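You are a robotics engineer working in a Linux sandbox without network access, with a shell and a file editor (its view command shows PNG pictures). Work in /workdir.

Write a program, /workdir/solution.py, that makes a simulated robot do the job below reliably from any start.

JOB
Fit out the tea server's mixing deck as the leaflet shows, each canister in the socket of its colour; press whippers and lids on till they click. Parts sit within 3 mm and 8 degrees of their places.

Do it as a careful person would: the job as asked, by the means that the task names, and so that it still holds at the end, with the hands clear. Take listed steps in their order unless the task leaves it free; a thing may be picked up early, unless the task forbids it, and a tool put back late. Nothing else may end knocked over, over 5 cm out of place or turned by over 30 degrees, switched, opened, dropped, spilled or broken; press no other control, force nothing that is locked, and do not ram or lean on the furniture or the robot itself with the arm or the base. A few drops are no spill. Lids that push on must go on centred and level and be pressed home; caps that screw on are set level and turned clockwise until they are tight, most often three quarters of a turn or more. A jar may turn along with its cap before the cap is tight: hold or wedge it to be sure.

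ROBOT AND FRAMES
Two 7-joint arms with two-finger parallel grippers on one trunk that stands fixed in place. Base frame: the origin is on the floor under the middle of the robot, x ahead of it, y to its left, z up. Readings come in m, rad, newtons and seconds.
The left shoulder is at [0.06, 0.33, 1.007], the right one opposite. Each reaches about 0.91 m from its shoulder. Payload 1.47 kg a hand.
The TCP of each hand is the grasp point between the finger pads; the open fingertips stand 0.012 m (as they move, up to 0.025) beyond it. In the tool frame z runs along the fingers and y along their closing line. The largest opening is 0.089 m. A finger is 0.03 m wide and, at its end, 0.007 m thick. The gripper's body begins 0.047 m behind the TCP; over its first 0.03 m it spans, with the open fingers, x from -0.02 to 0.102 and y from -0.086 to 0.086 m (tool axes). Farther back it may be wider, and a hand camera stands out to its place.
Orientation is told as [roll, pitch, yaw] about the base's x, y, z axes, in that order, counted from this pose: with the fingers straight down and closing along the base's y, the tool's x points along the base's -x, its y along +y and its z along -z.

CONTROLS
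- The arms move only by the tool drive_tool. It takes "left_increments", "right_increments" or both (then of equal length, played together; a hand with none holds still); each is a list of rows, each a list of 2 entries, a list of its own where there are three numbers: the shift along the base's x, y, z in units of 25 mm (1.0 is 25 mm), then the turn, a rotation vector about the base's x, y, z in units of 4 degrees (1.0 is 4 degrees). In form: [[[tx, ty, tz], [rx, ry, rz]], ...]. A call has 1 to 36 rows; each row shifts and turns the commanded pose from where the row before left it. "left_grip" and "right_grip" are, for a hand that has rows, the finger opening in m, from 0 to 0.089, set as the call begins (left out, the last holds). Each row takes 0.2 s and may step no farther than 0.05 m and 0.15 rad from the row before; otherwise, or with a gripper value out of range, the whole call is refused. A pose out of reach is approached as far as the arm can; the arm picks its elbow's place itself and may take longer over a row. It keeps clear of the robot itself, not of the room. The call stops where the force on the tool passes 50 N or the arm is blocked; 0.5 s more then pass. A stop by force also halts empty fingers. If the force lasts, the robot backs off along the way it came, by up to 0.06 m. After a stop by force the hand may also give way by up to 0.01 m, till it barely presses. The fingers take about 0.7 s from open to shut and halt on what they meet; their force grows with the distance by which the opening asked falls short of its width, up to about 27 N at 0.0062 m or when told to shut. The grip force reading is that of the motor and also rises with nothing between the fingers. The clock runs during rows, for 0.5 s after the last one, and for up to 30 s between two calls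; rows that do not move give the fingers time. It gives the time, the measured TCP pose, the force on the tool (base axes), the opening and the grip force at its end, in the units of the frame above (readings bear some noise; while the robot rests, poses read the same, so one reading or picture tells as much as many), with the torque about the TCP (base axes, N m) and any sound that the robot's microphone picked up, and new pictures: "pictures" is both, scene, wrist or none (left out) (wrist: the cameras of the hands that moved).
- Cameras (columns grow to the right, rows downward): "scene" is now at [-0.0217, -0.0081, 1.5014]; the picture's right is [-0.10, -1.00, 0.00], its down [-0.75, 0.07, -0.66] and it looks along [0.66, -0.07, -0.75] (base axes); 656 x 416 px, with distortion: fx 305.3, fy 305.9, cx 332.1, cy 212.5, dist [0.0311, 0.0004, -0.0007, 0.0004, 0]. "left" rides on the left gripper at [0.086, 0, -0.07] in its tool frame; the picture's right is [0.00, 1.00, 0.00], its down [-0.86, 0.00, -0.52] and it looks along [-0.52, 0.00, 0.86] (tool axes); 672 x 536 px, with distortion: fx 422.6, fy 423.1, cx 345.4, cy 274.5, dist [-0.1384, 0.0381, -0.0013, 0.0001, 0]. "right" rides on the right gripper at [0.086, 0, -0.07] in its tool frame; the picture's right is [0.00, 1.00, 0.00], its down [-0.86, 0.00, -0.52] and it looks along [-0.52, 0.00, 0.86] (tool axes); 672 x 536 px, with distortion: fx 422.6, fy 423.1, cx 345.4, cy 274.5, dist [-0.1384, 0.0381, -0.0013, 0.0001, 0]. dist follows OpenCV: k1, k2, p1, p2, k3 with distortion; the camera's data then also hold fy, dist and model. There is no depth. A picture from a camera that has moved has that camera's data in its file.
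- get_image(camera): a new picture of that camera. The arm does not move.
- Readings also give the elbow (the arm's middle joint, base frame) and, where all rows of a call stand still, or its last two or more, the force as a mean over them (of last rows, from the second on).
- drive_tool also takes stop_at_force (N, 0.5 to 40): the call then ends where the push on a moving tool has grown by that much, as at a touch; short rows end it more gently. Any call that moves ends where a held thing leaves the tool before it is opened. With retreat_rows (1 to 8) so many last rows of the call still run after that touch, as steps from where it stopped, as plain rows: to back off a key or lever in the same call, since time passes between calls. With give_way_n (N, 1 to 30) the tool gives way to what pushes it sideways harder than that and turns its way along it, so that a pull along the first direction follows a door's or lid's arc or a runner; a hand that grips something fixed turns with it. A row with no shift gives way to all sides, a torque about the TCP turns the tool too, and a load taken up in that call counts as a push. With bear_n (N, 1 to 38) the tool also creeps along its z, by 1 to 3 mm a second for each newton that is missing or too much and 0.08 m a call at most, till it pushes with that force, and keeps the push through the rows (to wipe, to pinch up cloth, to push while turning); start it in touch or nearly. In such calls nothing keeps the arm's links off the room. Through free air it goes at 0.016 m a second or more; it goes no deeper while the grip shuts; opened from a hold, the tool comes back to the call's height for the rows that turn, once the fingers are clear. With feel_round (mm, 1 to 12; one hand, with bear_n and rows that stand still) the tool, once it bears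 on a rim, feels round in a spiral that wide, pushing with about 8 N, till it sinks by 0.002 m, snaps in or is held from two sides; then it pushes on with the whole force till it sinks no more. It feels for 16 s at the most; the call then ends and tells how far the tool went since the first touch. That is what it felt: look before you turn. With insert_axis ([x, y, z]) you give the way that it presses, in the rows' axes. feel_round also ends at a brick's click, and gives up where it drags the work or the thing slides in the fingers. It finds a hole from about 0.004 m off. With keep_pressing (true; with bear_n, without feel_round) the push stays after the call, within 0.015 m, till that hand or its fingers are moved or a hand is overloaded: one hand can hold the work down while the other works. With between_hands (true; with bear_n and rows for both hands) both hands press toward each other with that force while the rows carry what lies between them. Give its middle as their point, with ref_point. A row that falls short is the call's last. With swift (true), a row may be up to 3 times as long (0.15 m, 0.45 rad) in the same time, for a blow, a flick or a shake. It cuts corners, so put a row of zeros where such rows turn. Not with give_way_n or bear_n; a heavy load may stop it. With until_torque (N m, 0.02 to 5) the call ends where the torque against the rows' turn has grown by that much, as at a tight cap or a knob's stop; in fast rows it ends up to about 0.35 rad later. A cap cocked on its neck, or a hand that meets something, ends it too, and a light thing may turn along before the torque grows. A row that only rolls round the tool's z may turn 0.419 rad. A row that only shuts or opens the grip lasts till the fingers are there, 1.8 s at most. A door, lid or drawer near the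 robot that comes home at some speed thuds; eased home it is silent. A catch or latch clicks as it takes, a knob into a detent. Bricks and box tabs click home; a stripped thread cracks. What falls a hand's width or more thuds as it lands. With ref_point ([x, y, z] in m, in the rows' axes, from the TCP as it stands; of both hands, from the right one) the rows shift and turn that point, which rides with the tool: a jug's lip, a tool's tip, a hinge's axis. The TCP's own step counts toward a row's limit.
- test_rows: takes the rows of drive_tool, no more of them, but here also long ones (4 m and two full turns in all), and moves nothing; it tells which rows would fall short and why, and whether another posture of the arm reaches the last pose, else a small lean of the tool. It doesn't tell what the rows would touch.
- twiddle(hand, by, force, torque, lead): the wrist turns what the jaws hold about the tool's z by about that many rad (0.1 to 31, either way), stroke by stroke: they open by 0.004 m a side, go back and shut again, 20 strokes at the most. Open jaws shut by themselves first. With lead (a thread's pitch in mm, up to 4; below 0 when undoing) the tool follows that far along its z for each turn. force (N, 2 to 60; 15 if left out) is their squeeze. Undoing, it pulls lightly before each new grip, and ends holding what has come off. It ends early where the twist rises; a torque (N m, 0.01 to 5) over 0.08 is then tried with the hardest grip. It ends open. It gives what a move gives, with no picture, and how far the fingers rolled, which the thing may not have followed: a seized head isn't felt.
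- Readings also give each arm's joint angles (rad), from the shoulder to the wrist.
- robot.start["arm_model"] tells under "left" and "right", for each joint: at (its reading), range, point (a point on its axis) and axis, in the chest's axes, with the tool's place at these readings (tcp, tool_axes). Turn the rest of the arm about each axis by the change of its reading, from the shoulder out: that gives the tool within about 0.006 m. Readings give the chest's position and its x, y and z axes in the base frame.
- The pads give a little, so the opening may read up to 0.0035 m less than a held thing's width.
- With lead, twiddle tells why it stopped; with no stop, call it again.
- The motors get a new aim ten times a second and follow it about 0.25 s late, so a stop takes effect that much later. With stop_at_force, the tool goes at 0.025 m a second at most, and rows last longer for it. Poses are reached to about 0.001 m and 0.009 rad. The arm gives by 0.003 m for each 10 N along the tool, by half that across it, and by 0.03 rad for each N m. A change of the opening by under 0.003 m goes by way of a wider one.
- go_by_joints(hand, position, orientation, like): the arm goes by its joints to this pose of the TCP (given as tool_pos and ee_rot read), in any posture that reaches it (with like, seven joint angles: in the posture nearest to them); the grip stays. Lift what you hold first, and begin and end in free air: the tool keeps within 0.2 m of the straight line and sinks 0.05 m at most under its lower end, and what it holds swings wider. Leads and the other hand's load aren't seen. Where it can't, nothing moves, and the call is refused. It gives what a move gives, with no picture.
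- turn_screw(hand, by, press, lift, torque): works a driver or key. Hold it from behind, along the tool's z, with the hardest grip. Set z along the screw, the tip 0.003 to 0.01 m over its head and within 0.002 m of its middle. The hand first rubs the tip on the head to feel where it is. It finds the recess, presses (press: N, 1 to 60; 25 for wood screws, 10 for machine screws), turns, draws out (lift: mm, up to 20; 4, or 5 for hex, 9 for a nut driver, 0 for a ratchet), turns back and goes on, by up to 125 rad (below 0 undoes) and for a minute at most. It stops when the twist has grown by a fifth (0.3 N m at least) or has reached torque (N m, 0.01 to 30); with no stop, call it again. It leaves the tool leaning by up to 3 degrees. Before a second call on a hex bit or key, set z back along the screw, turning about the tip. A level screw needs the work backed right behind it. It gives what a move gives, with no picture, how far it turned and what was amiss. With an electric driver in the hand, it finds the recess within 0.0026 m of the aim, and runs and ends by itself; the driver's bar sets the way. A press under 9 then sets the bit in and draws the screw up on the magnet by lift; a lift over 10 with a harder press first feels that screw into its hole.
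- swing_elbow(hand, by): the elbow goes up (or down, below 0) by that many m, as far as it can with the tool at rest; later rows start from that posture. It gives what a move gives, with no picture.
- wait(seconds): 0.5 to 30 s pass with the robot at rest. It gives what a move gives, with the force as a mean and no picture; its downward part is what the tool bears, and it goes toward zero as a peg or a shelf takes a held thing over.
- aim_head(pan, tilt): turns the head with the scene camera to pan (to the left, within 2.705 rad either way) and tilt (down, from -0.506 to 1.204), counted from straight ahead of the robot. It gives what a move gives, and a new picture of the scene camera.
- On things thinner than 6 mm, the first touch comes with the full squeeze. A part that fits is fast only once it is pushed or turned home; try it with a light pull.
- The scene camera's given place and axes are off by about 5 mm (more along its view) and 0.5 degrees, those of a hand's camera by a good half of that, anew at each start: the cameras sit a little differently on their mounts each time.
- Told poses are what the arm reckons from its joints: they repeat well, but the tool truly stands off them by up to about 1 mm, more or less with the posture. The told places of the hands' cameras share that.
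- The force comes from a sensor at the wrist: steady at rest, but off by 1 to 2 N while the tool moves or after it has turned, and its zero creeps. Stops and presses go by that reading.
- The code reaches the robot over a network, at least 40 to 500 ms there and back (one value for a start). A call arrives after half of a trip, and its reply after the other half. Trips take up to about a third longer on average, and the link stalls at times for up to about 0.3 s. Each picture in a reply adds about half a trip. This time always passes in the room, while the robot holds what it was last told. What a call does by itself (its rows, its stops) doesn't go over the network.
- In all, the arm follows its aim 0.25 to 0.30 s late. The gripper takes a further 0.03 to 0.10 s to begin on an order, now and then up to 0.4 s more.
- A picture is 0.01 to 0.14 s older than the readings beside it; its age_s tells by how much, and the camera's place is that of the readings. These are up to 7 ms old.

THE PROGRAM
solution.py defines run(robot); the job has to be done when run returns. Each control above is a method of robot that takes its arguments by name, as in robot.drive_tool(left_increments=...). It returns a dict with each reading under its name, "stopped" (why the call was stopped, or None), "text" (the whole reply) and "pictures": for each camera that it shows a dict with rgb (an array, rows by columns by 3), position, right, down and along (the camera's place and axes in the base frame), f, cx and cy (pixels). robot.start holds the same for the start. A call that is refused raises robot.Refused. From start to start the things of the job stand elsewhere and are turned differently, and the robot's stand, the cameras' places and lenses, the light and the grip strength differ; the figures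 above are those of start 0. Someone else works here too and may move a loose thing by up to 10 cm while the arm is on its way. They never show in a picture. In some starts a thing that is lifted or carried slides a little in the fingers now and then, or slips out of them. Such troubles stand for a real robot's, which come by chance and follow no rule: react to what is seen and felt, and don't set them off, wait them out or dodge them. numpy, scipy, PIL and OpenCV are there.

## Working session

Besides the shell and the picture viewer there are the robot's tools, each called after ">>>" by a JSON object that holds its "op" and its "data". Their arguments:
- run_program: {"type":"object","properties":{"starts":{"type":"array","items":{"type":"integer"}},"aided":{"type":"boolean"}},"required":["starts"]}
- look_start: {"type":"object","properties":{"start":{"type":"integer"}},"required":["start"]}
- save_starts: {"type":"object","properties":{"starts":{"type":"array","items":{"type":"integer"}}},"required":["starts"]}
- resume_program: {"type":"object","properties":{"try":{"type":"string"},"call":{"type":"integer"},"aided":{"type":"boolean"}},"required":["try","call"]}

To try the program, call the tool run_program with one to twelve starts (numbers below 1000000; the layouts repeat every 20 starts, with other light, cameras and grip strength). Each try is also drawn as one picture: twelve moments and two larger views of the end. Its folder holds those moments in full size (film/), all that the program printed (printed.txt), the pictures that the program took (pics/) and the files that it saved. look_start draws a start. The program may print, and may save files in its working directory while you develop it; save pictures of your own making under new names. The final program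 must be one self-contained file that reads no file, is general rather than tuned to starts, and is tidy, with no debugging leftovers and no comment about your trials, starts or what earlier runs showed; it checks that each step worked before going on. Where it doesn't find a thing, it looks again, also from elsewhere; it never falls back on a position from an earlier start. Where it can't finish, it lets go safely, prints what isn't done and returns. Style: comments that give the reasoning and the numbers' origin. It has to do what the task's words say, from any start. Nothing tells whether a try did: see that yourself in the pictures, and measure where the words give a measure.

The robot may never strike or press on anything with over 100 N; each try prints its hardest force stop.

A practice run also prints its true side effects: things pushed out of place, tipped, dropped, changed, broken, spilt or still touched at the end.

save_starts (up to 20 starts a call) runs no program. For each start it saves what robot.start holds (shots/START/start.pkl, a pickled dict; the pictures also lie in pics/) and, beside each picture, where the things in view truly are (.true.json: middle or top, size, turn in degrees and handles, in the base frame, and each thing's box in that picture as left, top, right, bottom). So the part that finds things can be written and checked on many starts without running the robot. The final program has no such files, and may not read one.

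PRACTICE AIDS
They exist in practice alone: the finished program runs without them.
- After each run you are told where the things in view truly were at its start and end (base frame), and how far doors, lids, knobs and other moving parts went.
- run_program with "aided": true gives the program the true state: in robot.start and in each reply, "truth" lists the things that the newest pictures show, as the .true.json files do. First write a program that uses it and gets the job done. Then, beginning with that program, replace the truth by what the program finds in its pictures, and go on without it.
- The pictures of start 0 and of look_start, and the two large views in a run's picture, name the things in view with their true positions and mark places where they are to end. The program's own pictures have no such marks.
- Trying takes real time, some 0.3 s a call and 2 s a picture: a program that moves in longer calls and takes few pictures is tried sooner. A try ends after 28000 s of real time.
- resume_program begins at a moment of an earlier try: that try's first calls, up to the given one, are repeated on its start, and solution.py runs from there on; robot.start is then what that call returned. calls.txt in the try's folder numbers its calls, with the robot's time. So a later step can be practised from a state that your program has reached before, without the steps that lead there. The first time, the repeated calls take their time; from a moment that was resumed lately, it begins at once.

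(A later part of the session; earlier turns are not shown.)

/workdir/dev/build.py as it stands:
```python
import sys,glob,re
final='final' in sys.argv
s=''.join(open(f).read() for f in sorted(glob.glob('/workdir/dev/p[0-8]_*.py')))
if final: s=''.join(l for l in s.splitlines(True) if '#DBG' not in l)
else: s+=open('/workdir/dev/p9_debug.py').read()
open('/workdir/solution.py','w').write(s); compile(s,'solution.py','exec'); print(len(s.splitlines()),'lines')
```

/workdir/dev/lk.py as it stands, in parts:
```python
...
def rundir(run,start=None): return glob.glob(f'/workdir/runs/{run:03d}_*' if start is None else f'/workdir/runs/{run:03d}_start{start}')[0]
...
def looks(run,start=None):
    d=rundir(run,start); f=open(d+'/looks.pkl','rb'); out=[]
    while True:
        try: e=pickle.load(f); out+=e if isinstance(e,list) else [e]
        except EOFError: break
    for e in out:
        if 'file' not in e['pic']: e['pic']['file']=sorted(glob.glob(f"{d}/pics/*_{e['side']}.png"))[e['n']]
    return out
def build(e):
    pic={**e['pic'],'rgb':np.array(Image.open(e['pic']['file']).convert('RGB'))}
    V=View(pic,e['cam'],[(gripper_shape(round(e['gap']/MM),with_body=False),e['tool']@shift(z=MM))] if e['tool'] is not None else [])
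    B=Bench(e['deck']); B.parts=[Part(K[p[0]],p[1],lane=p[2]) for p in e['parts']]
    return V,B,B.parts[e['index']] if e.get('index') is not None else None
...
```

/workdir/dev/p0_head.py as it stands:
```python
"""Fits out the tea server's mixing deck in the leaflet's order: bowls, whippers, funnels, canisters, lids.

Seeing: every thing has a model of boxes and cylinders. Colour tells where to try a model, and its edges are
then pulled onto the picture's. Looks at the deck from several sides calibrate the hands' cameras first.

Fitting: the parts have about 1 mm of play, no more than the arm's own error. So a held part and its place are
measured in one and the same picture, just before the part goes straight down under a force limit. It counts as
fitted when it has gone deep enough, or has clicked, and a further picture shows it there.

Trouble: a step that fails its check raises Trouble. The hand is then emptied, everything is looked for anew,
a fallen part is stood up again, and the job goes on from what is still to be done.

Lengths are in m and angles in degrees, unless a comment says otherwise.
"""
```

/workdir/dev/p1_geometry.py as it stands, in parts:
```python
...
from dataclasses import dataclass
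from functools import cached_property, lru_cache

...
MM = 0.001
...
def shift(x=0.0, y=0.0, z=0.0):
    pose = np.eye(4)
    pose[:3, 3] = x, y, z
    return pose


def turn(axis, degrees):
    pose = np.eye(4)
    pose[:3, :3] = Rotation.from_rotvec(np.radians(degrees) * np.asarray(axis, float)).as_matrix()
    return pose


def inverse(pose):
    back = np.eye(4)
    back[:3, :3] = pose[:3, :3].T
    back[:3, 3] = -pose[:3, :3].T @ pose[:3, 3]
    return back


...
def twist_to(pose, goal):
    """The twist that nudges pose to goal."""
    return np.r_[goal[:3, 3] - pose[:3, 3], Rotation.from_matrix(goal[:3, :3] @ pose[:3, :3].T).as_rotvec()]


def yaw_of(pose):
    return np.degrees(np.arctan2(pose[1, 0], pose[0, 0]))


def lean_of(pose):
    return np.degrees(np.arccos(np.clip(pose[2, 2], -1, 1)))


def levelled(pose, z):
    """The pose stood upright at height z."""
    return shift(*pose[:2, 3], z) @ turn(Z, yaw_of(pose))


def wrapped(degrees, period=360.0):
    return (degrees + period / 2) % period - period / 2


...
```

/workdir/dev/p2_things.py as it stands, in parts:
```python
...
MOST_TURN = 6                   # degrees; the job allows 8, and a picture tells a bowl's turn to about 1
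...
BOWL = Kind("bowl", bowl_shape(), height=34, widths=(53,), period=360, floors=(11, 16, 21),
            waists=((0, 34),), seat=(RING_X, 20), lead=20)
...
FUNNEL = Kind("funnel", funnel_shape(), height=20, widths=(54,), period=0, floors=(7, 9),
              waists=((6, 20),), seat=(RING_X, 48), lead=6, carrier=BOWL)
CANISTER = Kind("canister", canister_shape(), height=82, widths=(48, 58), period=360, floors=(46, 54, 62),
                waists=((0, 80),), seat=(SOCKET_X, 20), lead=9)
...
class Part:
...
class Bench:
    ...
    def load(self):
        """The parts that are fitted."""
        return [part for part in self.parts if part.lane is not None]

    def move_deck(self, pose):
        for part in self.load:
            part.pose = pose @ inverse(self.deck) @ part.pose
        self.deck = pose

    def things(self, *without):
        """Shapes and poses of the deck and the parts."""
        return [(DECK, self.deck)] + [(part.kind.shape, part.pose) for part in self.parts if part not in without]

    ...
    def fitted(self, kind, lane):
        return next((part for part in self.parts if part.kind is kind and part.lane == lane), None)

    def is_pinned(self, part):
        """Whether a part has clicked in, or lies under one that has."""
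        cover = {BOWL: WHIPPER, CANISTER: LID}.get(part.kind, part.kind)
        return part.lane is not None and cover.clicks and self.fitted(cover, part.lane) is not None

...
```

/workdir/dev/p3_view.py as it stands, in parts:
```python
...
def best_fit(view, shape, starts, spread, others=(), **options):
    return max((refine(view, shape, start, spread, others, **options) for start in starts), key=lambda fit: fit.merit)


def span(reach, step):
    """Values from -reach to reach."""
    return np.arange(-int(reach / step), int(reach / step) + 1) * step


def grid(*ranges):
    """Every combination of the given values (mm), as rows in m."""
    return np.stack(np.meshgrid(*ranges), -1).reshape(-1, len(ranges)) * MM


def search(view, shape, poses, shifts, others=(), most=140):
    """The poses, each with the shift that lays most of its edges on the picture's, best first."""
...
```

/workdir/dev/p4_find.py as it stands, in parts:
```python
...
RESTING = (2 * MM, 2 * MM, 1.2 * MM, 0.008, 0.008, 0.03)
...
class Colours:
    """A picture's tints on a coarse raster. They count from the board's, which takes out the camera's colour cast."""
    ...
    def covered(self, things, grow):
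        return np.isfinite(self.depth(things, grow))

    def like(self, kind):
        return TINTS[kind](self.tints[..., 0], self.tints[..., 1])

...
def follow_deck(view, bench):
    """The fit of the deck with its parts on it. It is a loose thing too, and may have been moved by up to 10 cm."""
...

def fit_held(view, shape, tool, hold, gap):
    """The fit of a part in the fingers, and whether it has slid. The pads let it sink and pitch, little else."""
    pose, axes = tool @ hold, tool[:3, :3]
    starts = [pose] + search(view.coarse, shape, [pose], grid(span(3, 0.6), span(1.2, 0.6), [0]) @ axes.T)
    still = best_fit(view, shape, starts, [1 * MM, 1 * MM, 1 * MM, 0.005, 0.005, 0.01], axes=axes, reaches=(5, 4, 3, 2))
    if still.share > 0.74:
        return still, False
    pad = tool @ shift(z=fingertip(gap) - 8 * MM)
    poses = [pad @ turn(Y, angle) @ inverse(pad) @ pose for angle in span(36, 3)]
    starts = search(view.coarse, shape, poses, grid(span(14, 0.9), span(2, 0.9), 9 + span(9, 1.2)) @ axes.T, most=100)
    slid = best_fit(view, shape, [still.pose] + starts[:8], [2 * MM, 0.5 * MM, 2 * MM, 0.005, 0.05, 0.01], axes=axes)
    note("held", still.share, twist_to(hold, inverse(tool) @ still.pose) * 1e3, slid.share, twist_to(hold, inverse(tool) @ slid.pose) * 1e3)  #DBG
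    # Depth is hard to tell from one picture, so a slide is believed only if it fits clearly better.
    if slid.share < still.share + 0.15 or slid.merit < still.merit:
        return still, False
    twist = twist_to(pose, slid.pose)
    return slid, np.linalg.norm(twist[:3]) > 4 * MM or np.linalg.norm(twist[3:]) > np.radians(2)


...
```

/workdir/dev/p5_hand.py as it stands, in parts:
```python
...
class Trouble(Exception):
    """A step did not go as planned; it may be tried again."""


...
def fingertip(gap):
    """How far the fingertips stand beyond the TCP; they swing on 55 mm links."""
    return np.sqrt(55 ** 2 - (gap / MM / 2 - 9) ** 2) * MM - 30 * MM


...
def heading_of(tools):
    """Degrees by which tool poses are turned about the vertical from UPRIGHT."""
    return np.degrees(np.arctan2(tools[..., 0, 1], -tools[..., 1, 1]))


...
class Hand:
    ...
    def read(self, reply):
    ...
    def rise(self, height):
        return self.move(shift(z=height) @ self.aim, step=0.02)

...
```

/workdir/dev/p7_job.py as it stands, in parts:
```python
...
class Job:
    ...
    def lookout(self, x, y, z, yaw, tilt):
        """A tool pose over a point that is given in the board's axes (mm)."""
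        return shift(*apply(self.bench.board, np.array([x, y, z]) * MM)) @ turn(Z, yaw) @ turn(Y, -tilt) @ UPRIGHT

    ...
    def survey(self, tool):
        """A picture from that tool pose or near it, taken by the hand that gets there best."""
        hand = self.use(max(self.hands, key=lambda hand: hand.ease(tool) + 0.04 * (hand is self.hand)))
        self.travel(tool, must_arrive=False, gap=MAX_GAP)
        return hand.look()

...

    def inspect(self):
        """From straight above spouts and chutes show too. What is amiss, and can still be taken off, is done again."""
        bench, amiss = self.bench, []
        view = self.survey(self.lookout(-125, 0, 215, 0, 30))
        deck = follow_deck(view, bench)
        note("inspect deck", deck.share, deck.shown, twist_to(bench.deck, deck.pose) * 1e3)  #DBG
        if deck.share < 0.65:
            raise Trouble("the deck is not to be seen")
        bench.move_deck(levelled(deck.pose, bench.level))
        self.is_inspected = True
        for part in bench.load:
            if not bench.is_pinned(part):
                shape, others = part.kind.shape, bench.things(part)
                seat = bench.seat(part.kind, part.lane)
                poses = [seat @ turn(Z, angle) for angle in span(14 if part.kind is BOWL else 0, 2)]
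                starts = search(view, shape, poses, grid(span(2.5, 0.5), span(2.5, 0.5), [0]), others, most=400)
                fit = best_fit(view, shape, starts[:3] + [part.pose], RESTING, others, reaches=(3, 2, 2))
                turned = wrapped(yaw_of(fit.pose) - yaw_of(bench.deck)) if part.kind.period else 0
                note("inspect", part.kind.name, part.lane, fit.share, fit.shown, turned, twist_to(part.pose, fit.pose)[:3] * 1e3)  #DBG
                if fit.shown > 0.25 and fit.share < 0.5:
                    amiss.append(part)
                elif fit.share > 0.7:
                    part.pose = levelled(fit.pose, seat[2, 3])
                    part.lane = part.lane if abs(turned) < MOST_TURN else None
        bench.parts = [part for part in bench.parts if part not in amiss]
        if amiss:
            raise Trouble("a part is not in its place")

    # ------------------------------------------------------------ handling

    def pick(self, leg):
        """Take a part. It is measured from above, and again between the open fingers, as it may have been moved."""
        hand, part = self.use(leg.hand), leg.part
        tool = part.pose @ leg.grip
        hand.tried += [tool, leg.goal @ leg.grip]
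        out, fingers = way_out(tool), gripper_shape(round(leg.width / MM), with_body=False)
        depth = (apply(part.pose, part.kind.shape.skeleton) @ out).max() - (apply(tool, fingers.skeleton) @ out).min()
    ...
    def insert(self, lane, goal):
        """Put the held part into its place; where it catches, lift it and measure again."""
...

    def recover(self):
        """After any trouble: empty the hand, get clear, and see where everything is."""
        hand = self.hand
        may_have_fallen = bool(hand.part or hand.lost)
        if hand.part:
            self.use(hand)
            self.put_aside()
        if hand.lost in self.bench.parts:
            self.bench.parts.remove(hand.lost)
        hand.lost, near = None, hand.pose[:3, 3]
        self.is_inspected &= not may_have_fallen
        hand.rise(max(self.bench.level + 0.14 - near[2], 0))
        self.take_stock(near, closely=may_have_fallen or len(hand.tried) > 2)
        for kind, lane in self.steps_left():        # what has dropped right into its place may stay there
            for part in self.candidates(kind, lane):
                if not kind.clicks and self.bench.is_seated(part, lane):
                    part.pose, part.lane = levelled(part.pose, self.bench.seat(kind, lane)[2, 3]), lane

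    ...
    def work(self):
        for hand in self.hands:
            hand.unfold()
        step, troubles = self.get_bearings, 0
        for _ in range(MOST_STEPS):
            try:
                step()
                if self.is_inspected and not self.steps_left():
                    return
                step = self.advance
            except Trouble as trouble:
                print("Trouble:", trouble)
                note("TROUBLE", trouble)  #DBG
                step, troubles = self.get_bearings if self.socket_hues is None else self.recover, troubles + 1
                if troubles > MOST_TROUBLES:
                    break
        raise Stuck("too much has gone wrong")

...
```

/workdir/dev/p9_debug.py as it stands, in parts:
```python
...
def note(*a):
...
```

View /tmp/b.png

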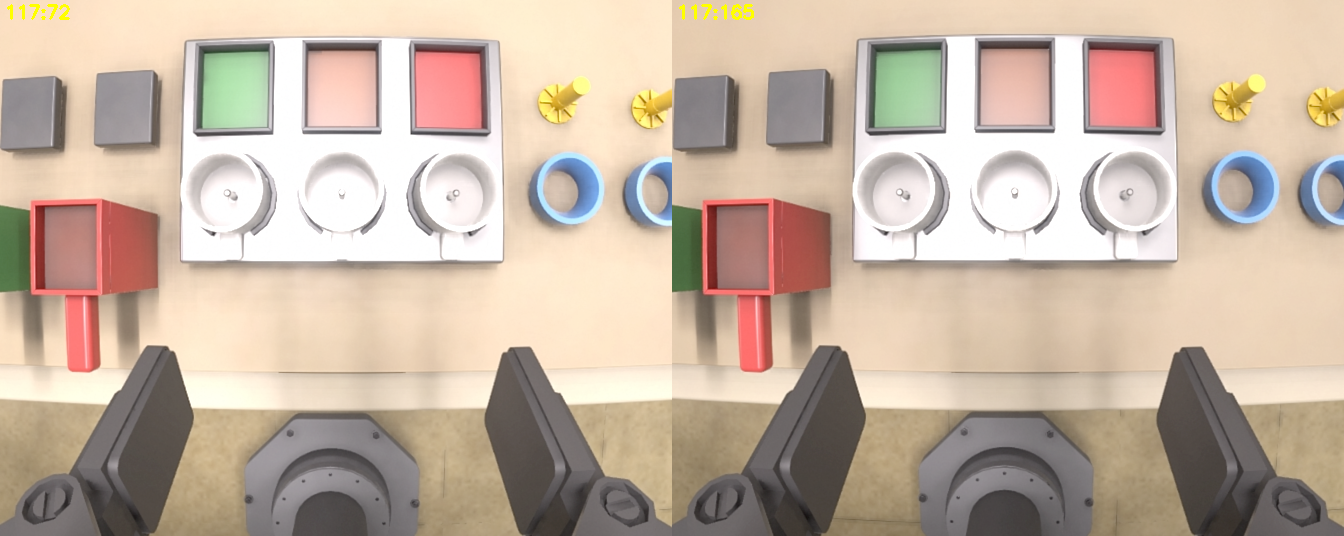

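View /tmp/a.png

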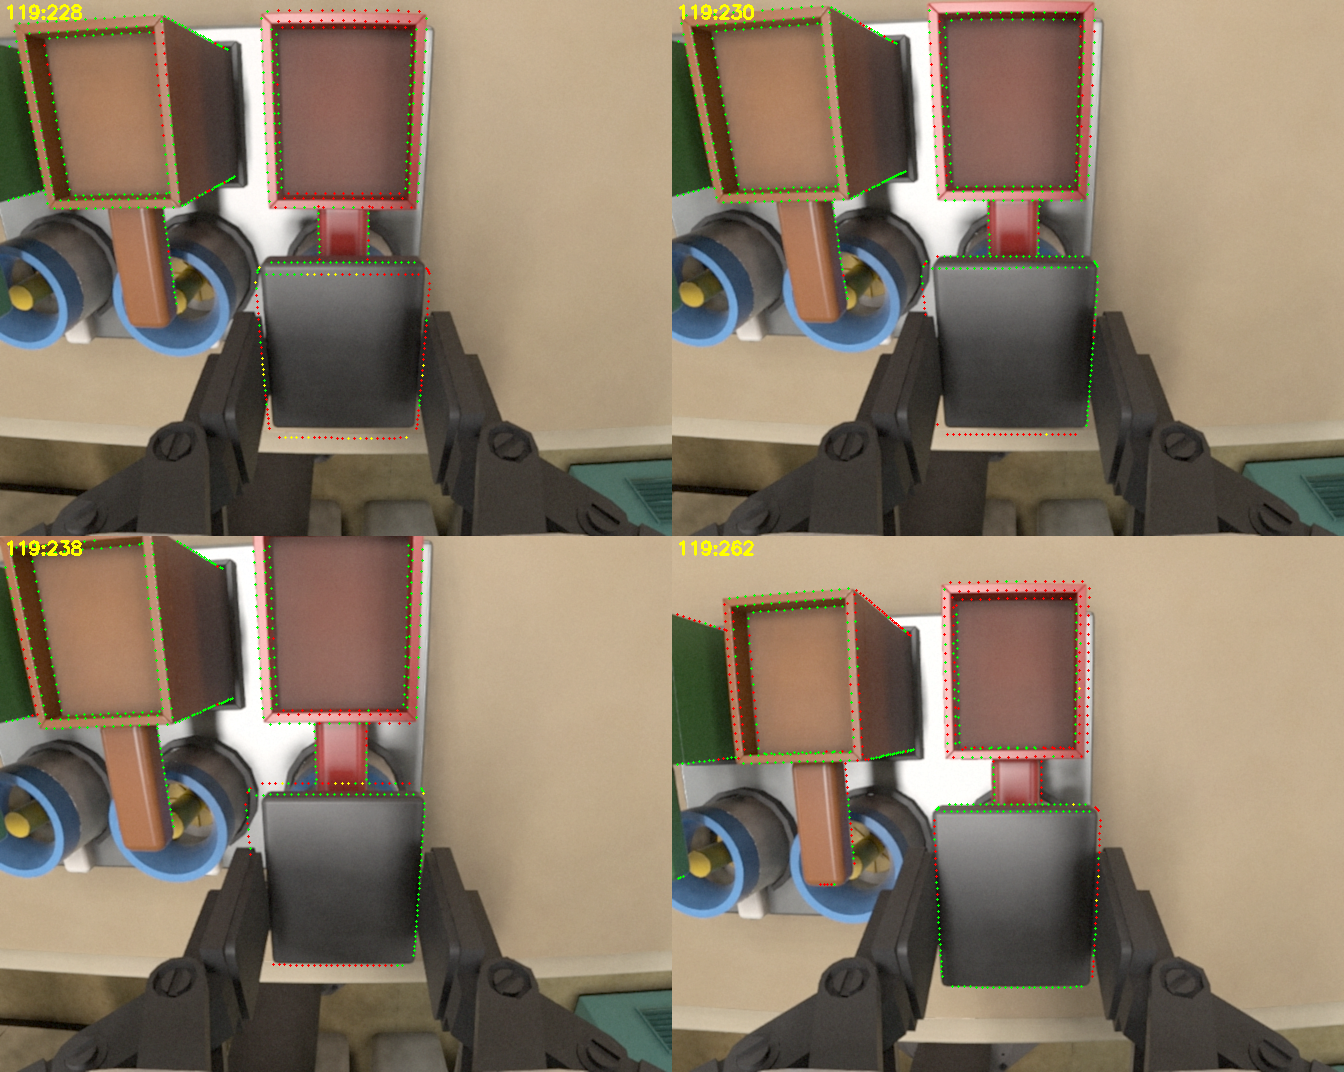

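```bash
cd /workdir; cat dev/lk.py | head -60; python3 - <<'E'
import glob,collections,numpy as np
d=collections.defaultdict(list)
for f in sorted(glob.glob('/workdir/runs/0[12]*_start*/log.txt')):
    for l in open(f):
        w=l.split()
        if len(w)>5 and w[2]=='inspect':
            if w[3]=='deck': d['deck'].append((float(w[4]),float(w[5]),f.split('/')[3]))
            else: d[w[3]].append((float(w[5]),float(w[6]),f.split('/')[3]))
for k,v in d.items():
    v.sort(); print(k,len(v),'<0.8:',sum(x[0]<0.8 for x in v),v[:9])
E
```

```text
import sys,os; sys.path.insert(0,'/workdir'); sys.path.insert(0,'/workdir/dev'); os.makedirs('/tmp/rp',exist_ok=True); os.chdir('/tmp/rp')
from solution import *
import solution, glob
from util import tile
from PIL import Image
solution.LOG=sys.stdout
K={k.name:k for k in LEAFLET_ORDER}
def rundir(run,start=None): return glob.glob(f'/workdir/runs/{run:03d}_*' if start is None else f'/workdir/runs/{run:03d}_start{start}')[0]
def at(run,start,call): return [e for e in looks(run,start) if e['call']==call][0]
def looks(run,start=None):
    d=rundir(run,start); f=open(d+'/looks.pkl','rb'); out=[]
    while True:
        try: e=pickle.load(f); out+=e if isinstance(e,list) else [e]
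        except EOFError: break
    for e in out:
        if 'file' not in e['pic']: e['pic']['file']=sorted(glob.glob(f"{d}/pics/*_{e['side']}.png"))[e['n']]
    return out
def build(e):
    pic={**e['pic'],'rgb':np.array(Image.open(e['pic']['file']).convert('RGB'))}
    V=View(pic,e['cam'],[(gripper_shape(round(e['gap']/MM),with_body=False),e['tool']@shift(z=MM))] if e['tool'] is not None else [])
    B=Bench(e['deck']); B.parts=[Part(K[p[0]],p[1],lane=p[2]) for p in e['parts']]
    return V,B,B.parts[e['index']] if e.get('index') is not None else None
def draw(V,items,others=(),scale=2,crop=None,gamma=.7):
    im=cv2.resize((255*(V.rgb/255)**gamma).astype(np.uint8),None,fx=scale,fy=scale,interpolation=cv2.INTER_CUBIC)
    for k,(sh,T) in enumerate(items):
        E=V.edges_of(sh,T,[it for j,it in enumerate(items) if j!=k]+list(others))
        if not len(E): continue
        sc=V.scale_at(apply(T,E.points)); _,st=V.nearest_edge(*V.across(T,E),np.maximum(0.4*MM*sc,1.0)+E.slack*sc)
        for p,s in zip(V.project(apply(T,E.points)),st): cv2.circle(im,tuple(np.round((p+.5)*scale-.5).astype(int)),1,(0,255,0) if s>3.5 else (255,255,0) if s>2 else (255,0,0),-1)
    if crop:
        c=V.project(apply(items[0][1],items[0][0].bounds.middle))*scale; x=int(np.clip(c[0]-crop,0,im.shape[1]-2*crop)); y=int(np.clip(c[1]-crop,0,im.shape[0]-2*crop)); im=im[y:y+2*crop,x:x+2*crop]
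    return np.ascontiguousarray(im)
def label(im,t): cv2.putText(im,str(t),(4,18),0,.6,(255,255,0),2); return im
deck 317 <0.8: 0 [(0.8, 0.39, '015_start35'), (0.82, 0.38, '015_start35'), (0.82, 0.39, '015_start35'), (0.82, 0.39, '020_start104'), (0.83, 0.38, '020_start102'), (0.84, 0.36, '019_start46'), (0.84, 0.37, '019_start46'), (0.84, 0.38, '014_start33'), (0.84, 0.38, '015_start38')]
bowl 237 <0.8: 29 [(0.44, 0.87, '021_start117'), (0.57, 0.82, '021_start117'), (0.57, 0.89, '014_start33'), (0.58, 0.83, '021_start117'), (0.6, 0.89, '014_start33'), (0.6, 0.91, '021_start117'), (0.62, 0.82, '021_start117'), (0.62, 0.85, '021_start117'), (0.63, 0.92, '021_start118')]
funnel 624 <0.8: 3 [(0.69, 0.9, '021_start118'), (0.73, 0.9, '021_start117'), (0.77, 0.9, '021_start115'), (0.85, 0.76, '020_start104'), (0.86, 0.9, '015_start38'), (0.87, 0.77, '020_start102'), (0.87, 0.9, '014_start33'), (0.87, 0.9, '020_start101'), (0.87, 0.9, '020_start102')]
canister 252 <0.8: 17 [(0.45, 0.83, '014_start32'), (0.64, 0.74, '014_start32'), (0.65, 0.66, '014_start32'), (0.65, 0.68, '014_start32'), (0.66, 0.68, '014_start30'), (0.66, 0.68, '014_start30'), (0.67, 0.68, '014_start30'), (0.68, 0.66, '014_start30'), (0.68, 0.68, '014_start30')]
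```

```bash
cd /workdir; cat > dev/t40.py <<'E'
from lk import *
def fit_seated(view,bench,part):
    shape, others = part.kind.shape, bench.things(part)
    seat = bench.seat(part.kind, part.lane)
    poses = [seat @ turn(Z, angle) for angle in span(14 if part.kind is BOWL else 0, 2)]
    starts = search(view, shape, poses, grid(span(2.5, 0.5), span(2.5, 0.5), [0]), others, most=400)
    return best_fit(view, shape, starts[:3] + [part.pose], RESTING, others, reaches=(3, 2, 2))
L=looks(21,117); ref=[e for e in L if e['call']==72][0]
for e in L:
    if 72<=e['call']<=124:
        V,B,_=build({**e,'parts':ref['parts'],'index':None,'deck':ref['deck']})
        d=follow_deck(V,B)
        if d.share<.65 or d.shown<.3: continue
        B.move_deck(levelled(d.pose,B.level))
        t=inverse(B.board)@e['tool']
        print(e['call'],e['side'],(t[:3,3]*1e3).round(),'h%.0f t%.0f'%(heading_of(t),180-lean_of(t)),'deck %.2f %.2f'%(d.share,d.shown),[ '%.2f/%.2f/%.1f'%(f.share,f.shown,wrapped(yaw_of(f.pose)-yaw_of(B.deck))) for f in [fit_seated(V,B,p) for p in B.load]])
E
python3 dev/t40.py
```

```text
72 right [-126.   -0.  215.] h-0 t30 deck 0.98 0.70 ['0.57/0.82/-4.5', '0.44/0.87/12.4', '0.58/0.83/4.2']
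75 right [-171.    0.  230.] h0 t27 deck 0.99 0.46 ['0.77/0.84/0.3', '0.58/0.85/-1.8', '0.86/0.84/-0.8']
82 right [-127.   -0.  156.] h70 t0 deck 0.97 0.33 ['0.66/0.45/-0.1', '0.92/0.82/-0.1', '0.80/0.75/0.5']
86 right [-125.   -1.  157.] h-70 t0 deck 0.91 0.35 ['0.87/0.72/0.6', '0.88/0.83/1.1', '0.58/0.46/-2.5']
88 right [-42.   0. 230.] h-0 t27 deck 0.98 0.73 ['0.73/0.86/0.6', '0.94/0.86/0.3', '0.82/0.81/0.1']
92 left [-130.  151.  230.] h-0 t27 deck 0.99 0.65 ['0.98/0.83/-0.0', '0.97/0.81/-0.3', '0.99/0.54/1.0']
95 right [-130. -150.  231.] h-0 t27 deck 0.99 0.71 ['0.95/0.67/0.5', '0.92/0.82/1.1', '0.64/0.83/-3.5']
98 left [-76. 250. 231.] h0 t27 deck 1.00 0.36 ['0.96/0.78/-0.7', '0.97/0.27/-0.4', '0.00/0.00/-0.0']
101 right [ -75. -252.  230.] h-0 t27 deck 0.99 0.40 ['0.00/0.00/-0.0', '0.96/0.46/1.2', '0.87/0.78/0.8']
115 right [-137.   77.  155.] h-0 t40 deck 0.98 0.63 ['0.68/0.85/1.6', '0.90/0.83/-0.0', '0.87/0.82/-0.9']
120 left [-37.  79. 156.] h70 t0 deck 0.99 0.61 ['0.97/0.80/-0.2', '0.97/0.75/-0.5', '0.98/0.66/-0.4']
122 left [-37.  78. 156.] h0 t0 deck 0.99 0.47 ['0.98/0.72/-1.9', '0.98/0.70/-1.8', '0.98/0.49/0.2']
124 left [-38.  78. 155.] h-70 t0 deck 0.99 0.36 ['0.94/0.81/0.4', '0.91/0.73/0.3', '0.00/0.00/-0.0']
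```

```bash
cd /workdir/dev; python3 - <<'E'
import sys
sys.path.insert(0,'/workdir/dev'); from ed import *
sub('p4_find.py','''def fit_held(view''','''def fit_seated(view, bench, part):
    """The fit of a part that should be in its place. A bowl has play to turn there; its spout tells how far."""
    shape, others, seat = part.kind.shape, bench.things(part), bench.seat(part.kind, part.lane)
    poses = [seat @ turn(Z, angle) for angle in span(14 if part.kind is BOWL else 0, 2)]
    starts = search(view, shape, poses, grid(span(2.5, 0.5), span(2.5, 0.5), [0]), others, most=400)
    return best_fit(view, shape, starts[:3] + [part.pose], RESTING, others, reaches=(3, 2, 2))


def fit_held(view''')
E
python3 build.py; cat > t41.py <<'E'
# shares of fit_seated for parts that are not there, and for those that are
from lk import *
import collections
solution.note=lambda *a:None
R=collections.defaultdict(list)
for run,st in [(21,s) for s in range(112,124)]+[(20,s) for s in range(100,112,2)]:
    L=looks(run,st); log=open(rundir(run,st)+'/log.txt').read().splitlines()
    calls=[int(l.split()[0]) for l in log if ' inspect deck' in l]
    first=[e for e in L if e['call']<=31 and abs(e['tool'][2,3]-.98)<.01 and abs(e['tool'][1,3]-e['deck'][1,3])<.03]
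    for e in first[:1]+[e for e in L if e['call'] in calls]:
        V,B,_=build(e); d=follow_deck(V,B)
        if d.share<.65: continue
        B.move_deck(levelled(d.pose,B.level))
        for kind in (BOWL,FUNNEL,CANISTER):
            for lane in range(3):
                p=B.fitted(kind,lane)
                if p is None and (not kind.carrier or B.fitted(kind.carrier,lane)):
                    p=Part(kind,B.seat(kind,lane),lane=lane); B.parts.append(p); f=fit_seated(V,B,p); B.parts.remove(p)
                    R[kind.name,'absent'].append(round(f.share,2))
                elif p is not None and not B.is_pinned(p): R[kind.name,'there'].append(round(fit_seated(V,B,p).share,2))
for k,v in sorted(R.items()): v=sorted(map(float,v)); print(k,len(v),v[:8],np.median(v),v[-8:])
E
time python3 t41.py
```

```text
1981 lines
('bowl', 'absent') 8 [0.33, 0.33, 0.34, 0.34, 0.36, 0.55, 0.55, 0.58] 0.35 [0.33, 0.33, 0.34, 0.34, 0.36, 0.55, 0.55, 0.58]
('bowl', 'there') 67 [0.44, 0.57, 0.58, 0.6, 0.62, 0.62, 0.63, 0.75] 0.92 [0.99, 0.99, 0.99, 0.99, 1.0, 1.0, 1.0, 1.0]
('canister', 'absent') 136 [0.14, 0.14, 0.15, 0.15, 0.15, 0.15, 0.15, 0.16] 0.21 [0.3, 0.3, 0.3, 0.31, 0.31, 0.32, 0.32, 0.33]
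('canister', 'there') 59 [0.9, 0.91, 0.94, 0.94, 0.94, 0.94, 0.94, 0.95] 0.98 [1.0, 1.0, 1.0, 1.0, 1.0, 1.0, 1.0, 1.0]
('funnel', 'absent') 68 [0.35, 0.38, 0.39, 0.4, 0.43, 0.44, 0.44, 0.44] 0.51 [0.69, 0.7, 0.71, 0.71, 0.72, 0.72, 0.72, 0.73]
('funnel', 'there') 173 [0.69, 0.73, 0.77, 0.85, 0.87, 0.87, 0.87, 0.88] 0.96 [0.99, 0.99, 0.99, 0.99, 0.99, 0.99, 0.99, 1.0]
real	0m56.923s
user	0m57.041s
sys	0m0.944s
```

```bash
cd /workdir/dev; python3 - <<'E'
s=open('t41.py').read()
s=s.replace("B.move_deck(levelled(d.pose,B.level))","B.move_deck(levelled(d.pose,B.level)); C=Colours(V,B)\n        lk=lambda p,f:round(C.like(p.kind)[C.covered([(p.kind.shape,f.pose)],-.5*MM)].mean(),2)")
s=s.replace("append(round(f.share,2))","append(lk(p,f))").replace("append(round(fit_seated(V,B,p).share,2))","append(lk(p,fit_seated(V,B,p)))")
open('t42.py','w').write(s)
E
python3 t42.py
```

```text
('bowl', 'absent') 8 [1.0, 1.0, 1.0, 1.0, 1.0, 1.0, 1.0, 1.0] 1.0 [1.0, 1.0, 1.0, 1.0, 1.0, 1.0, 1.0, 1.0]
('bowl', 'there') 67 [1.0, 1.0, 1.0, 1.0, 1.0, 1.0, 1.0, 1.0] 1.0 [1.0, 1.0, 1.0, 1.0, 1.0, 1.0, 1.0, 1.0]
('canister', 'absent') 136 [0.15, 0.15, 0.16, 0.17, 0.18, 0.18, 0.18, 0.19] 0.29 [0.42, 0.42, 0.42, 0.42, 0.43, 0.43, 0.43, 0.43]
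('canister', 'there') 59 [0.67, 0.68, 0.7, 0.7, 0.71, 0.71, 0.72, 0.72] 0.79 [0.98, 0.98, 0.98, 0.98, 0.98, 0.98, 0.98, 0.98]
('funnel', 'absent') 68 [0.0, 0.0, 0.0, 0.0, 0.0, 0.0, 0.0, 0.0] 0.0 [0.0, 0.0, 0.0, 0.0, 0.0, 0.0, 0.0, 0.0]
('funnel', 'there') 173 [0.47, 0.52, 0.54, 0.55, 0.56, 0.59, 0.6, 0.61] 0.73 [1.0, 1.0, 1.0, 1.0, 1.0, 1.0, 1.0, 1.0]
```

```bash
cd /workdir/dev; python3 - <<'E'
import sys
sys.path.insert(0,'/workdir/dev'); from ed import *
sub('p4_find.py','''    return best_fit(view, shape, starts[:3] + [part.pose], RESTING, others, reaches=(3, 2, 2))
''','''    fit = best_fit(view, shape, starts[:3] + [part.pose], RESTING, others, reaches=(3, 2, 2))
    colours = Colours(view, bench)
    inside = colours.covered([(shape, fit.pose)], -0.5 * MM)
    if inside.any() and colours.like(part.kind)[inside].mean() < 0.2:
        fit.share = 0.0     # a bowl's rim passes for most edges of a missing funnel, but not for its colour
    return fit
''')
cut('p7_job.py','    def inspect(self):','    # ------------------------------------------------------------ handling','''    def inspect(self):
        """From above spouts and chutes show too. What is amiss, and can still be taken off, is done again."""
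        bench = self.bench
        fits = {part: [] for part in bench.load if not bench.is_pinned(part)}
        # Glare can wipe out a white bowl's edges, so what one picture leaves in doubt is looked at from the sides.
        for y in (0, 140, -140):
            view = self.survey(self.lookout(-125, y, 215, 0, 30))
            deck = follow_deck(view, bench)
            note("inspect deck", deck.share, deck.shown, twist_to(bench.deck, deck.pose) * 1e3)  #DBG
            if deck.share > 0.65:
                bench.move_deck(levelled(deck.pose, bench.level))
                self.is_inspected = True
                for part, seen in fits.items():
                    if (fit := fit_seated(view, bench, part)).shown > 0.25:
                        seen.append(fit)
                    note("inspect", part.kind.name, part.lane, fit.share, fit.shown, wrapped(yaw_of(fit.pose) - yaw_of(bench.deck)), twist_to(part.pose, fit.pose)[:3] * 1e3)  #DBG
                if all(any(fit.share > 0.8 for fit in seen) for seen in fits.values()):
                    break
        if not self.is_inspected:
            raise Trouble("the deck is not to be seen")
        best = {part: max(seen, key=lambda fit: fit.share) for part, seen in fits.items() if seen}
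        for part, fit in best.items():
            if fit.share > 0.7:
                part.pose = levelled(fit.pose, part.pose[2, 3])
                if part.kind.period and abs(wrapped(yaw_of(fit.pose) - yaw_of(bench.deck))) > MOST_TURN:
                    part.lane = None
        if amiss := [part for part, fit in best.items() if fit.share < 0.6]:
            bench.parts = [part for part in bench.parts if part not in amiss]
            raise Trouble(f"the {amiss[0].kind.name} is not in its place", amiss[0].pose[:3, 3])

''')
sub('p5_hand.py','''    """A step did not go as planned; it may be tried again."""
''','''    """A step did not go as planned; it may be tried again. place tells where to look, if not under the hand."""

    def __init__(self, reason, place=None):
        super().__init__(reason)
        self.place = place
''')
sub('p7_job.py','''    def recover(self):
''','''    def recover(self, place=None):
''')
sub('p7_job.py','''        hand.lost, near = None, hand.pose[:3, 3]
        self.is_inspected &= not may_have_fallen
        hand.rise(max(self.bench.level + 0.14 - near[2], 0))
''','''        hand.lost, near = None, hand.pose[:3, 3] if place is None else place
        self.is_inspected &= not may_have_fallen
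        hand.rise(max(self.bench.level + 0.14 - hand.pose[2, 3], 0))
''')
sub('p7_job.py','''                step, troubles = self.get_bearings if self.socket_hues is None else self.recover, troubles + 1
''','''                step = self.get_bearings if self.socket_hues is None else partial(self.recover, trouble.place)
                troubles += 1
''')
sub('p0_head.py','cached_property, lru_cache','cached_property, lru_cache, partial')
E
python3 build.py; cat > t43.py <<'E'
from lk import *
solution.note=lambda *a:None
def both(view, shape, tool, hold, gap):
    pose, axes = tool @ hold, tool[:3, :3]
    starts = [pose] + search(view.coarse, shape, [pose], grid(span(3, 0.6), span(1.2, 0.6), [0]) @ axes.T)
    still = best_fit(view, shape, starts, [1 * MM, 1 * MM, 1 * MM, 0.005, 0.005, 0.01], axes=axes, reaches=(5, 4, 3, 2))
    pad = tool @ shift(z=fingertip(gap) - 8 * MM)
    poses = [pad @ turn(Y, angle) @ inverse(pad) @ pose for angle in span(36, 3)]
    starts = search(view.coarse, shape, poses, grid(span(14, 0.9), span(2, 0.9), 9 + span(9, 1.2)) @ axes.T, most=100)
    slid = best_fit(view, shape, [still.pose] + starts[:8], [2 * MM, 0.5 * MM, 2 * MM, 0.005, 0.05, 0.01], axes=axes)
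    return still,slid
out=[]
run=int(sys.argv[1])
for d in sorted(glob.glob(f'/workdir/runs/{run:03d}_*')):
    st=int(d.split('start')[1]); log=open(d+'/log.txt').read().splitlines()
    calls=[int(l.split()[0]) for l in log if l.split()[2]=='hold']
    for e in looks(run,st):
        if e['call'] in calls and e['index'] is not None:
            V,B,p=build(e); hold=inverse(e['tool'])@p.pose
            t=time.time(); a,b=both(V,p.kind.shape,e['tool'],hold,e['gap'])
            out.append((run,st,e['call'],p.kind.name,a.share,b.share,a.merit,b.merit,twist_to(hold,inverse(e['tool'])@a.pose)*1e3,twist_to(hold,inverse(e['tool'])@b.pose)*1e3,time.time()-t))
    pickle.dump(out,open(f'/tmp/holds{run}.pkl','wb'))
E
(OMP_NUM_THREADS=1 python3 t43.py 20 & OMP_NUM_THREADS=1 python3 t43.py 21 & wait); ls -la /tmp/holds*
```

```text
1993 lines
-rw-r--r-- 1 agent agent 47674 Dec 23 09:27 /tmp/holds20.pkl
-rw-r--r-- 1 agent agent 48694 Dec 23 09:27 /tmp/holds21.pklTraceback (most recent call last):
  File "<stdin>", line 63, in <module>
  File "/workdir/dev/ed.py", line 2, in sub
    s=open(f).read(); assert s.count(a)==1,(f,s.count(a),a); open(f,'w').write(s.replace(a,b))
                             ^^^^^^^^^^^^^
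AssertionError: ('p0_head.py', 0, 'cached_property, lru_cache')
```

```bash
cd /workdir/dev; sed -i 's/^from functools import cached_property, lru_cache$/from functools import cached_property, lru_cache, partial/' p1_geometry.py; head -5 p1_geometry.py; python3 build.py; python3 - <<'E'
import pickle,numpy as np
R=pickle.load(open('/tmp/holds20.pkl','rb'))+pickle.load(open('/tmp/holds21.pkl','rb'))
np.set_printoptions(precision=1,suppress=True,linewidth=200)
print(len(R),np.mean([r[-1] for r in R]))
for k in ('bowl','whipper','funnel','canister','lid'):
    v=[r for r in R if r[3]==k]; d=np.array([r[5]-r[4] for r in v])
    print(k,len(v),'still',np.percentile([r[4] for r in v],[0,5,50]).round(2).tolist(),'gain',np.percentile(d,[50,90,95,100]).round(2).tolist())
    for r in sorted(v,key=lambda r:r[4]-r[5])[:6]: print('   ',r[1],r[2],'%.2f %.2f | %.0f %.0f'%r[4:8],r[8][:3],r[9][[0,1,2,4]])
E
```

```text
from contextlib import suppress
from dataclasses import dataclass
from functools import cached_property, lru_cache, partial

import numpy as np
1993 lines
380 0.4931866212895042
bowl 77 still [0.46, 0.79, 0.89] gain [0.0, 0.02, 0.06, 0.42]
    106 53 0.46 0.88 | -8 30 [ 0.2 -0.1 -0.3] [-0.3 -1.   1.7 68. ]
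    121 63 0.56 0.86 | 1 28 [-0.2 -0.1  0.9] [ 0.3 -0.2  0.9 48.2]
    115 110 0.61 0.86 | 6 28 [-0.3 -1.   0.8] [-0.4 -0.9  1.2 57.7]
    115 53 0.63 0.85 | 7 28 [-1.6 -1.   1. ] [-0.3 -1.   0.6 39.6]
    119 53 0.85 0.87 | 29 31 [-0.8 -0.5  0.3] [-1.  -0.6  0.4 -2.7]
    107 53 0.92 0.94 | 34 36 [-0.4 -0.1  0.1] [-0.6 -0.1  0.2 -4.3]
whipper 72 still [0.64, 0.73, 0.82] gain [0.01, 0.07, 0.1, 0.16]
    102 104 0.64 0.79 | 4 11 [-0.2 -1.1 -0.1] [-0.3 -2.1  0.   6. ]
    104 106 0.73 0.85 | 8 13 [-0.6 -1.1 -0.4] [ -5.5  -1.5  10.4 269. ]
    104 92 0.73 0.84 | 8 13 [-0.4 -1.7 -0.3] [ -4.9  -2.   10.  265.2]
    121 105 0.71 0.82 | 7 11 [-0.1  1.3 -0.2] [-0.6  1.1  1.1 29.5]
    111 93 0.81 0.91 | 11 16 [ 0.1 -0.7 -0.5] [ -1.1  -0.6  -0.5 -28.4]
    120 79 0.78 0.86 | 9 13 [-1.1 -1.2 -0.3] [-2.9 -1.3  2.7 38.8]
funnel 72 still [0.89, 0.91, 0.94] gain [0.0, 0.02, 0.03, 0.04]
    101 129 0.94 0.97 | 37 40 [-0.7  0.  -0.1] [-1.   0.   0.1 -5.8]
    107 142 0.89 0.93 | 33 35 [-0.6 -0.1 -0.5] [-0.7 -0.1 -0.5 -0.4]
    104 143 0.92 0.95 | 32 35 [-0.5 -2.  -0.6] [-0.7 -2.  -0.5 -4.5]
    118 115 0.92 0.94 | 34 37 [ 0.3  0.3 -0.1] [ 0.5  0.2 -0.2  4.2]
    120 117 0.93 0.96 | 36 38 [ 0.2 -0.4 -0. ] [ 0.1 -0.3  0.1 -1.8]
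    121 155 0.94 0.96 | 36 38 [0.2 1.3 0.1] [ 0.   1.4  0.3 -2.8]
canister 72 still [0.71, 0.93, 0.98] gain [0.0, 0.01, 0.01, 0.26]
    106 184 0.71 0.98 | 17 52 [-0.3 -0.9  0.5] [ 1.  -0.4  2.6 32.4]
    119 190 0.77 0.93 | 21 37 [-1.4 -0.6  0.8] [ 0.4 -0.6  2.1 27.4]
    104 158 0.98 0.99 | 45 47 [ 0.3 -1.3 -0.5] [ 0.3 -1.3 -0.6 -1. ]
    108 171 0.94 0.95 | 40 41 [-0.2  1.5 -0.5] [-0.2  1.4 -0.5 -0.6]
    101 171 0.93 0.94 | 37 38 [-1.2  1.3  0. ] [-1.3  1.3 -0.  -7. ]
    113 171 0.97 0.98 | 44 45 [ 0.4  0.6 -0.4] [ 0.3  0.6 -0.4 -3.8]
lid 87 still [0.74, 0.82, 0.93] gain [0.01, 0.08, 0.17, 0.19]
    122 215 0.77 0.95 | 22 34 [ 0.  -0.1  0.4] [ -1.6   0.7   1.7 -62.7]
    109 292 0.74 0.93 | 19 31 [-0.4  0.1  0.6] [ -6.    1.1   4.7 -22.1]
    114 215 0.77 0.95 | 20 33 [ 0.1 -0.   0.5] [ -0.8   0.6   1.2 -22.7]
    119 230 0.82 1.00 | 22 39 [ 3.3 -0.4 -0.1] [ -4.6   1.3   6.7 -61.8]
    119 234 0.82 1.00 | 22 37 [-0.3 -0.4 -0.4] [ -8.5   1.3   6.6 -59. ]
    119 238 0.83 1.00 | 23 39 [ 1.1 -0.  -0.3] [ -8.    1.8   7.6 -84.4]
```

```bash
cd /workdir/dev; python3 - <<'E'
import pickle,numpy as np,sys
R=pickle.load(open('/tmp/holds20.pkl','rb'))+pickle.load(open('/tmp/holds21.pkl','rb'))
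np.set_printoptions(precision=1,suppress=True,linewidth=200)
for r in R:
    if np.linalg.norm(r[8][:3])>2 and r[5]-r[4]>.05: print('   ',r[3],r[1],r[2],'%.2f %.2f | %.0f %.0f'%r[4:8],r[8][:3],r[9][[0,1,2,4]])
print(sum(np.linalg.norm(r[8][:3])>2 for r in R))
sys.path.insert(0,'/workdir/dev'); from ed import *
sub('p4_find.py','''    if still.share > 0.74:
        return still, False
''','''    if still.share > 0.74 and np.linalg.norm(still.pose[:3, 3] - pose[:3, 3]) < 2 * MM:
        return still, False
''')
E
python3 build.py; for s in 122 114 109; do grep -A4 -E "^(215|292) .* hold" ../runs/02[01]_start$s/log.txt | cut -c1-110 | head -7; done
```

```text
    bowl 115 53 0.63 0.85 | 7 28 [-1.6 -1.   1. ] [-0.3 -1.   0.6 39.6]
    lid 119 228 0.90 0.99 | 28 43 [ 2.4 -1.4 -0.3] [ -2.3   0.1   6.4 -59.4]
    lid 119 230 0.82 1.00 | 22 39 [ 3.3 -0.4 -0.1] [ -4.6   1.3   6.7 -61.8]
    lid 120 213 0.88 0.96 | 26 37 [2.2 1.3 0.8] [  -5.5   -0.8    6.2 -213.2]
12
1993 lines
215  369 hold 0.77 0.85 [0.0 -0.1 0.4 -1.1 0.1 2.6]
215  369 seat 0.96 0.81 [-0.4 -0.1 0.3 -1.2]
217  375 !! snap 
217  375 push 6 [1.1 0.7 -0.9] [-0.7 1.5 3.6] ['snap']
221  378 check 0.96 0.85 [0.5 -0.1 -0.2 -0.8 -1.4 8.1]
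215  386 hold 0.77 0.81 [0.1 -0.0 0.5 -1.1 0.7 0.2]
215  386 seat 0.97 0.82 [-0.6 -0.3 0.7 -2.8]
217  392 !! snap 
217  392 push 6 [-0.2 -0.0 -0.6] [-0.2 1.9 4.3] ['snap']
221  396 check 0.95 0.85 [-0.8 -0.8 -0.7 1.7 -5.7 3.4]
292  594 hold 0.74 0.85 [-0.4 0.1 0.6 -2.1 0.4 0.6]
292  594 seat 0.99 0.82 [-0.3 0.0 0.3 0.5]
294  600 !! snap 
294  600 push 6 [0.3 0.6 -1.0] [-2.0 0.6 2.6] ['snap']
298  603 check 0.93 0.85 [0.3 -0.1 -0.4 -0.1 -2.3 -2.0]
```

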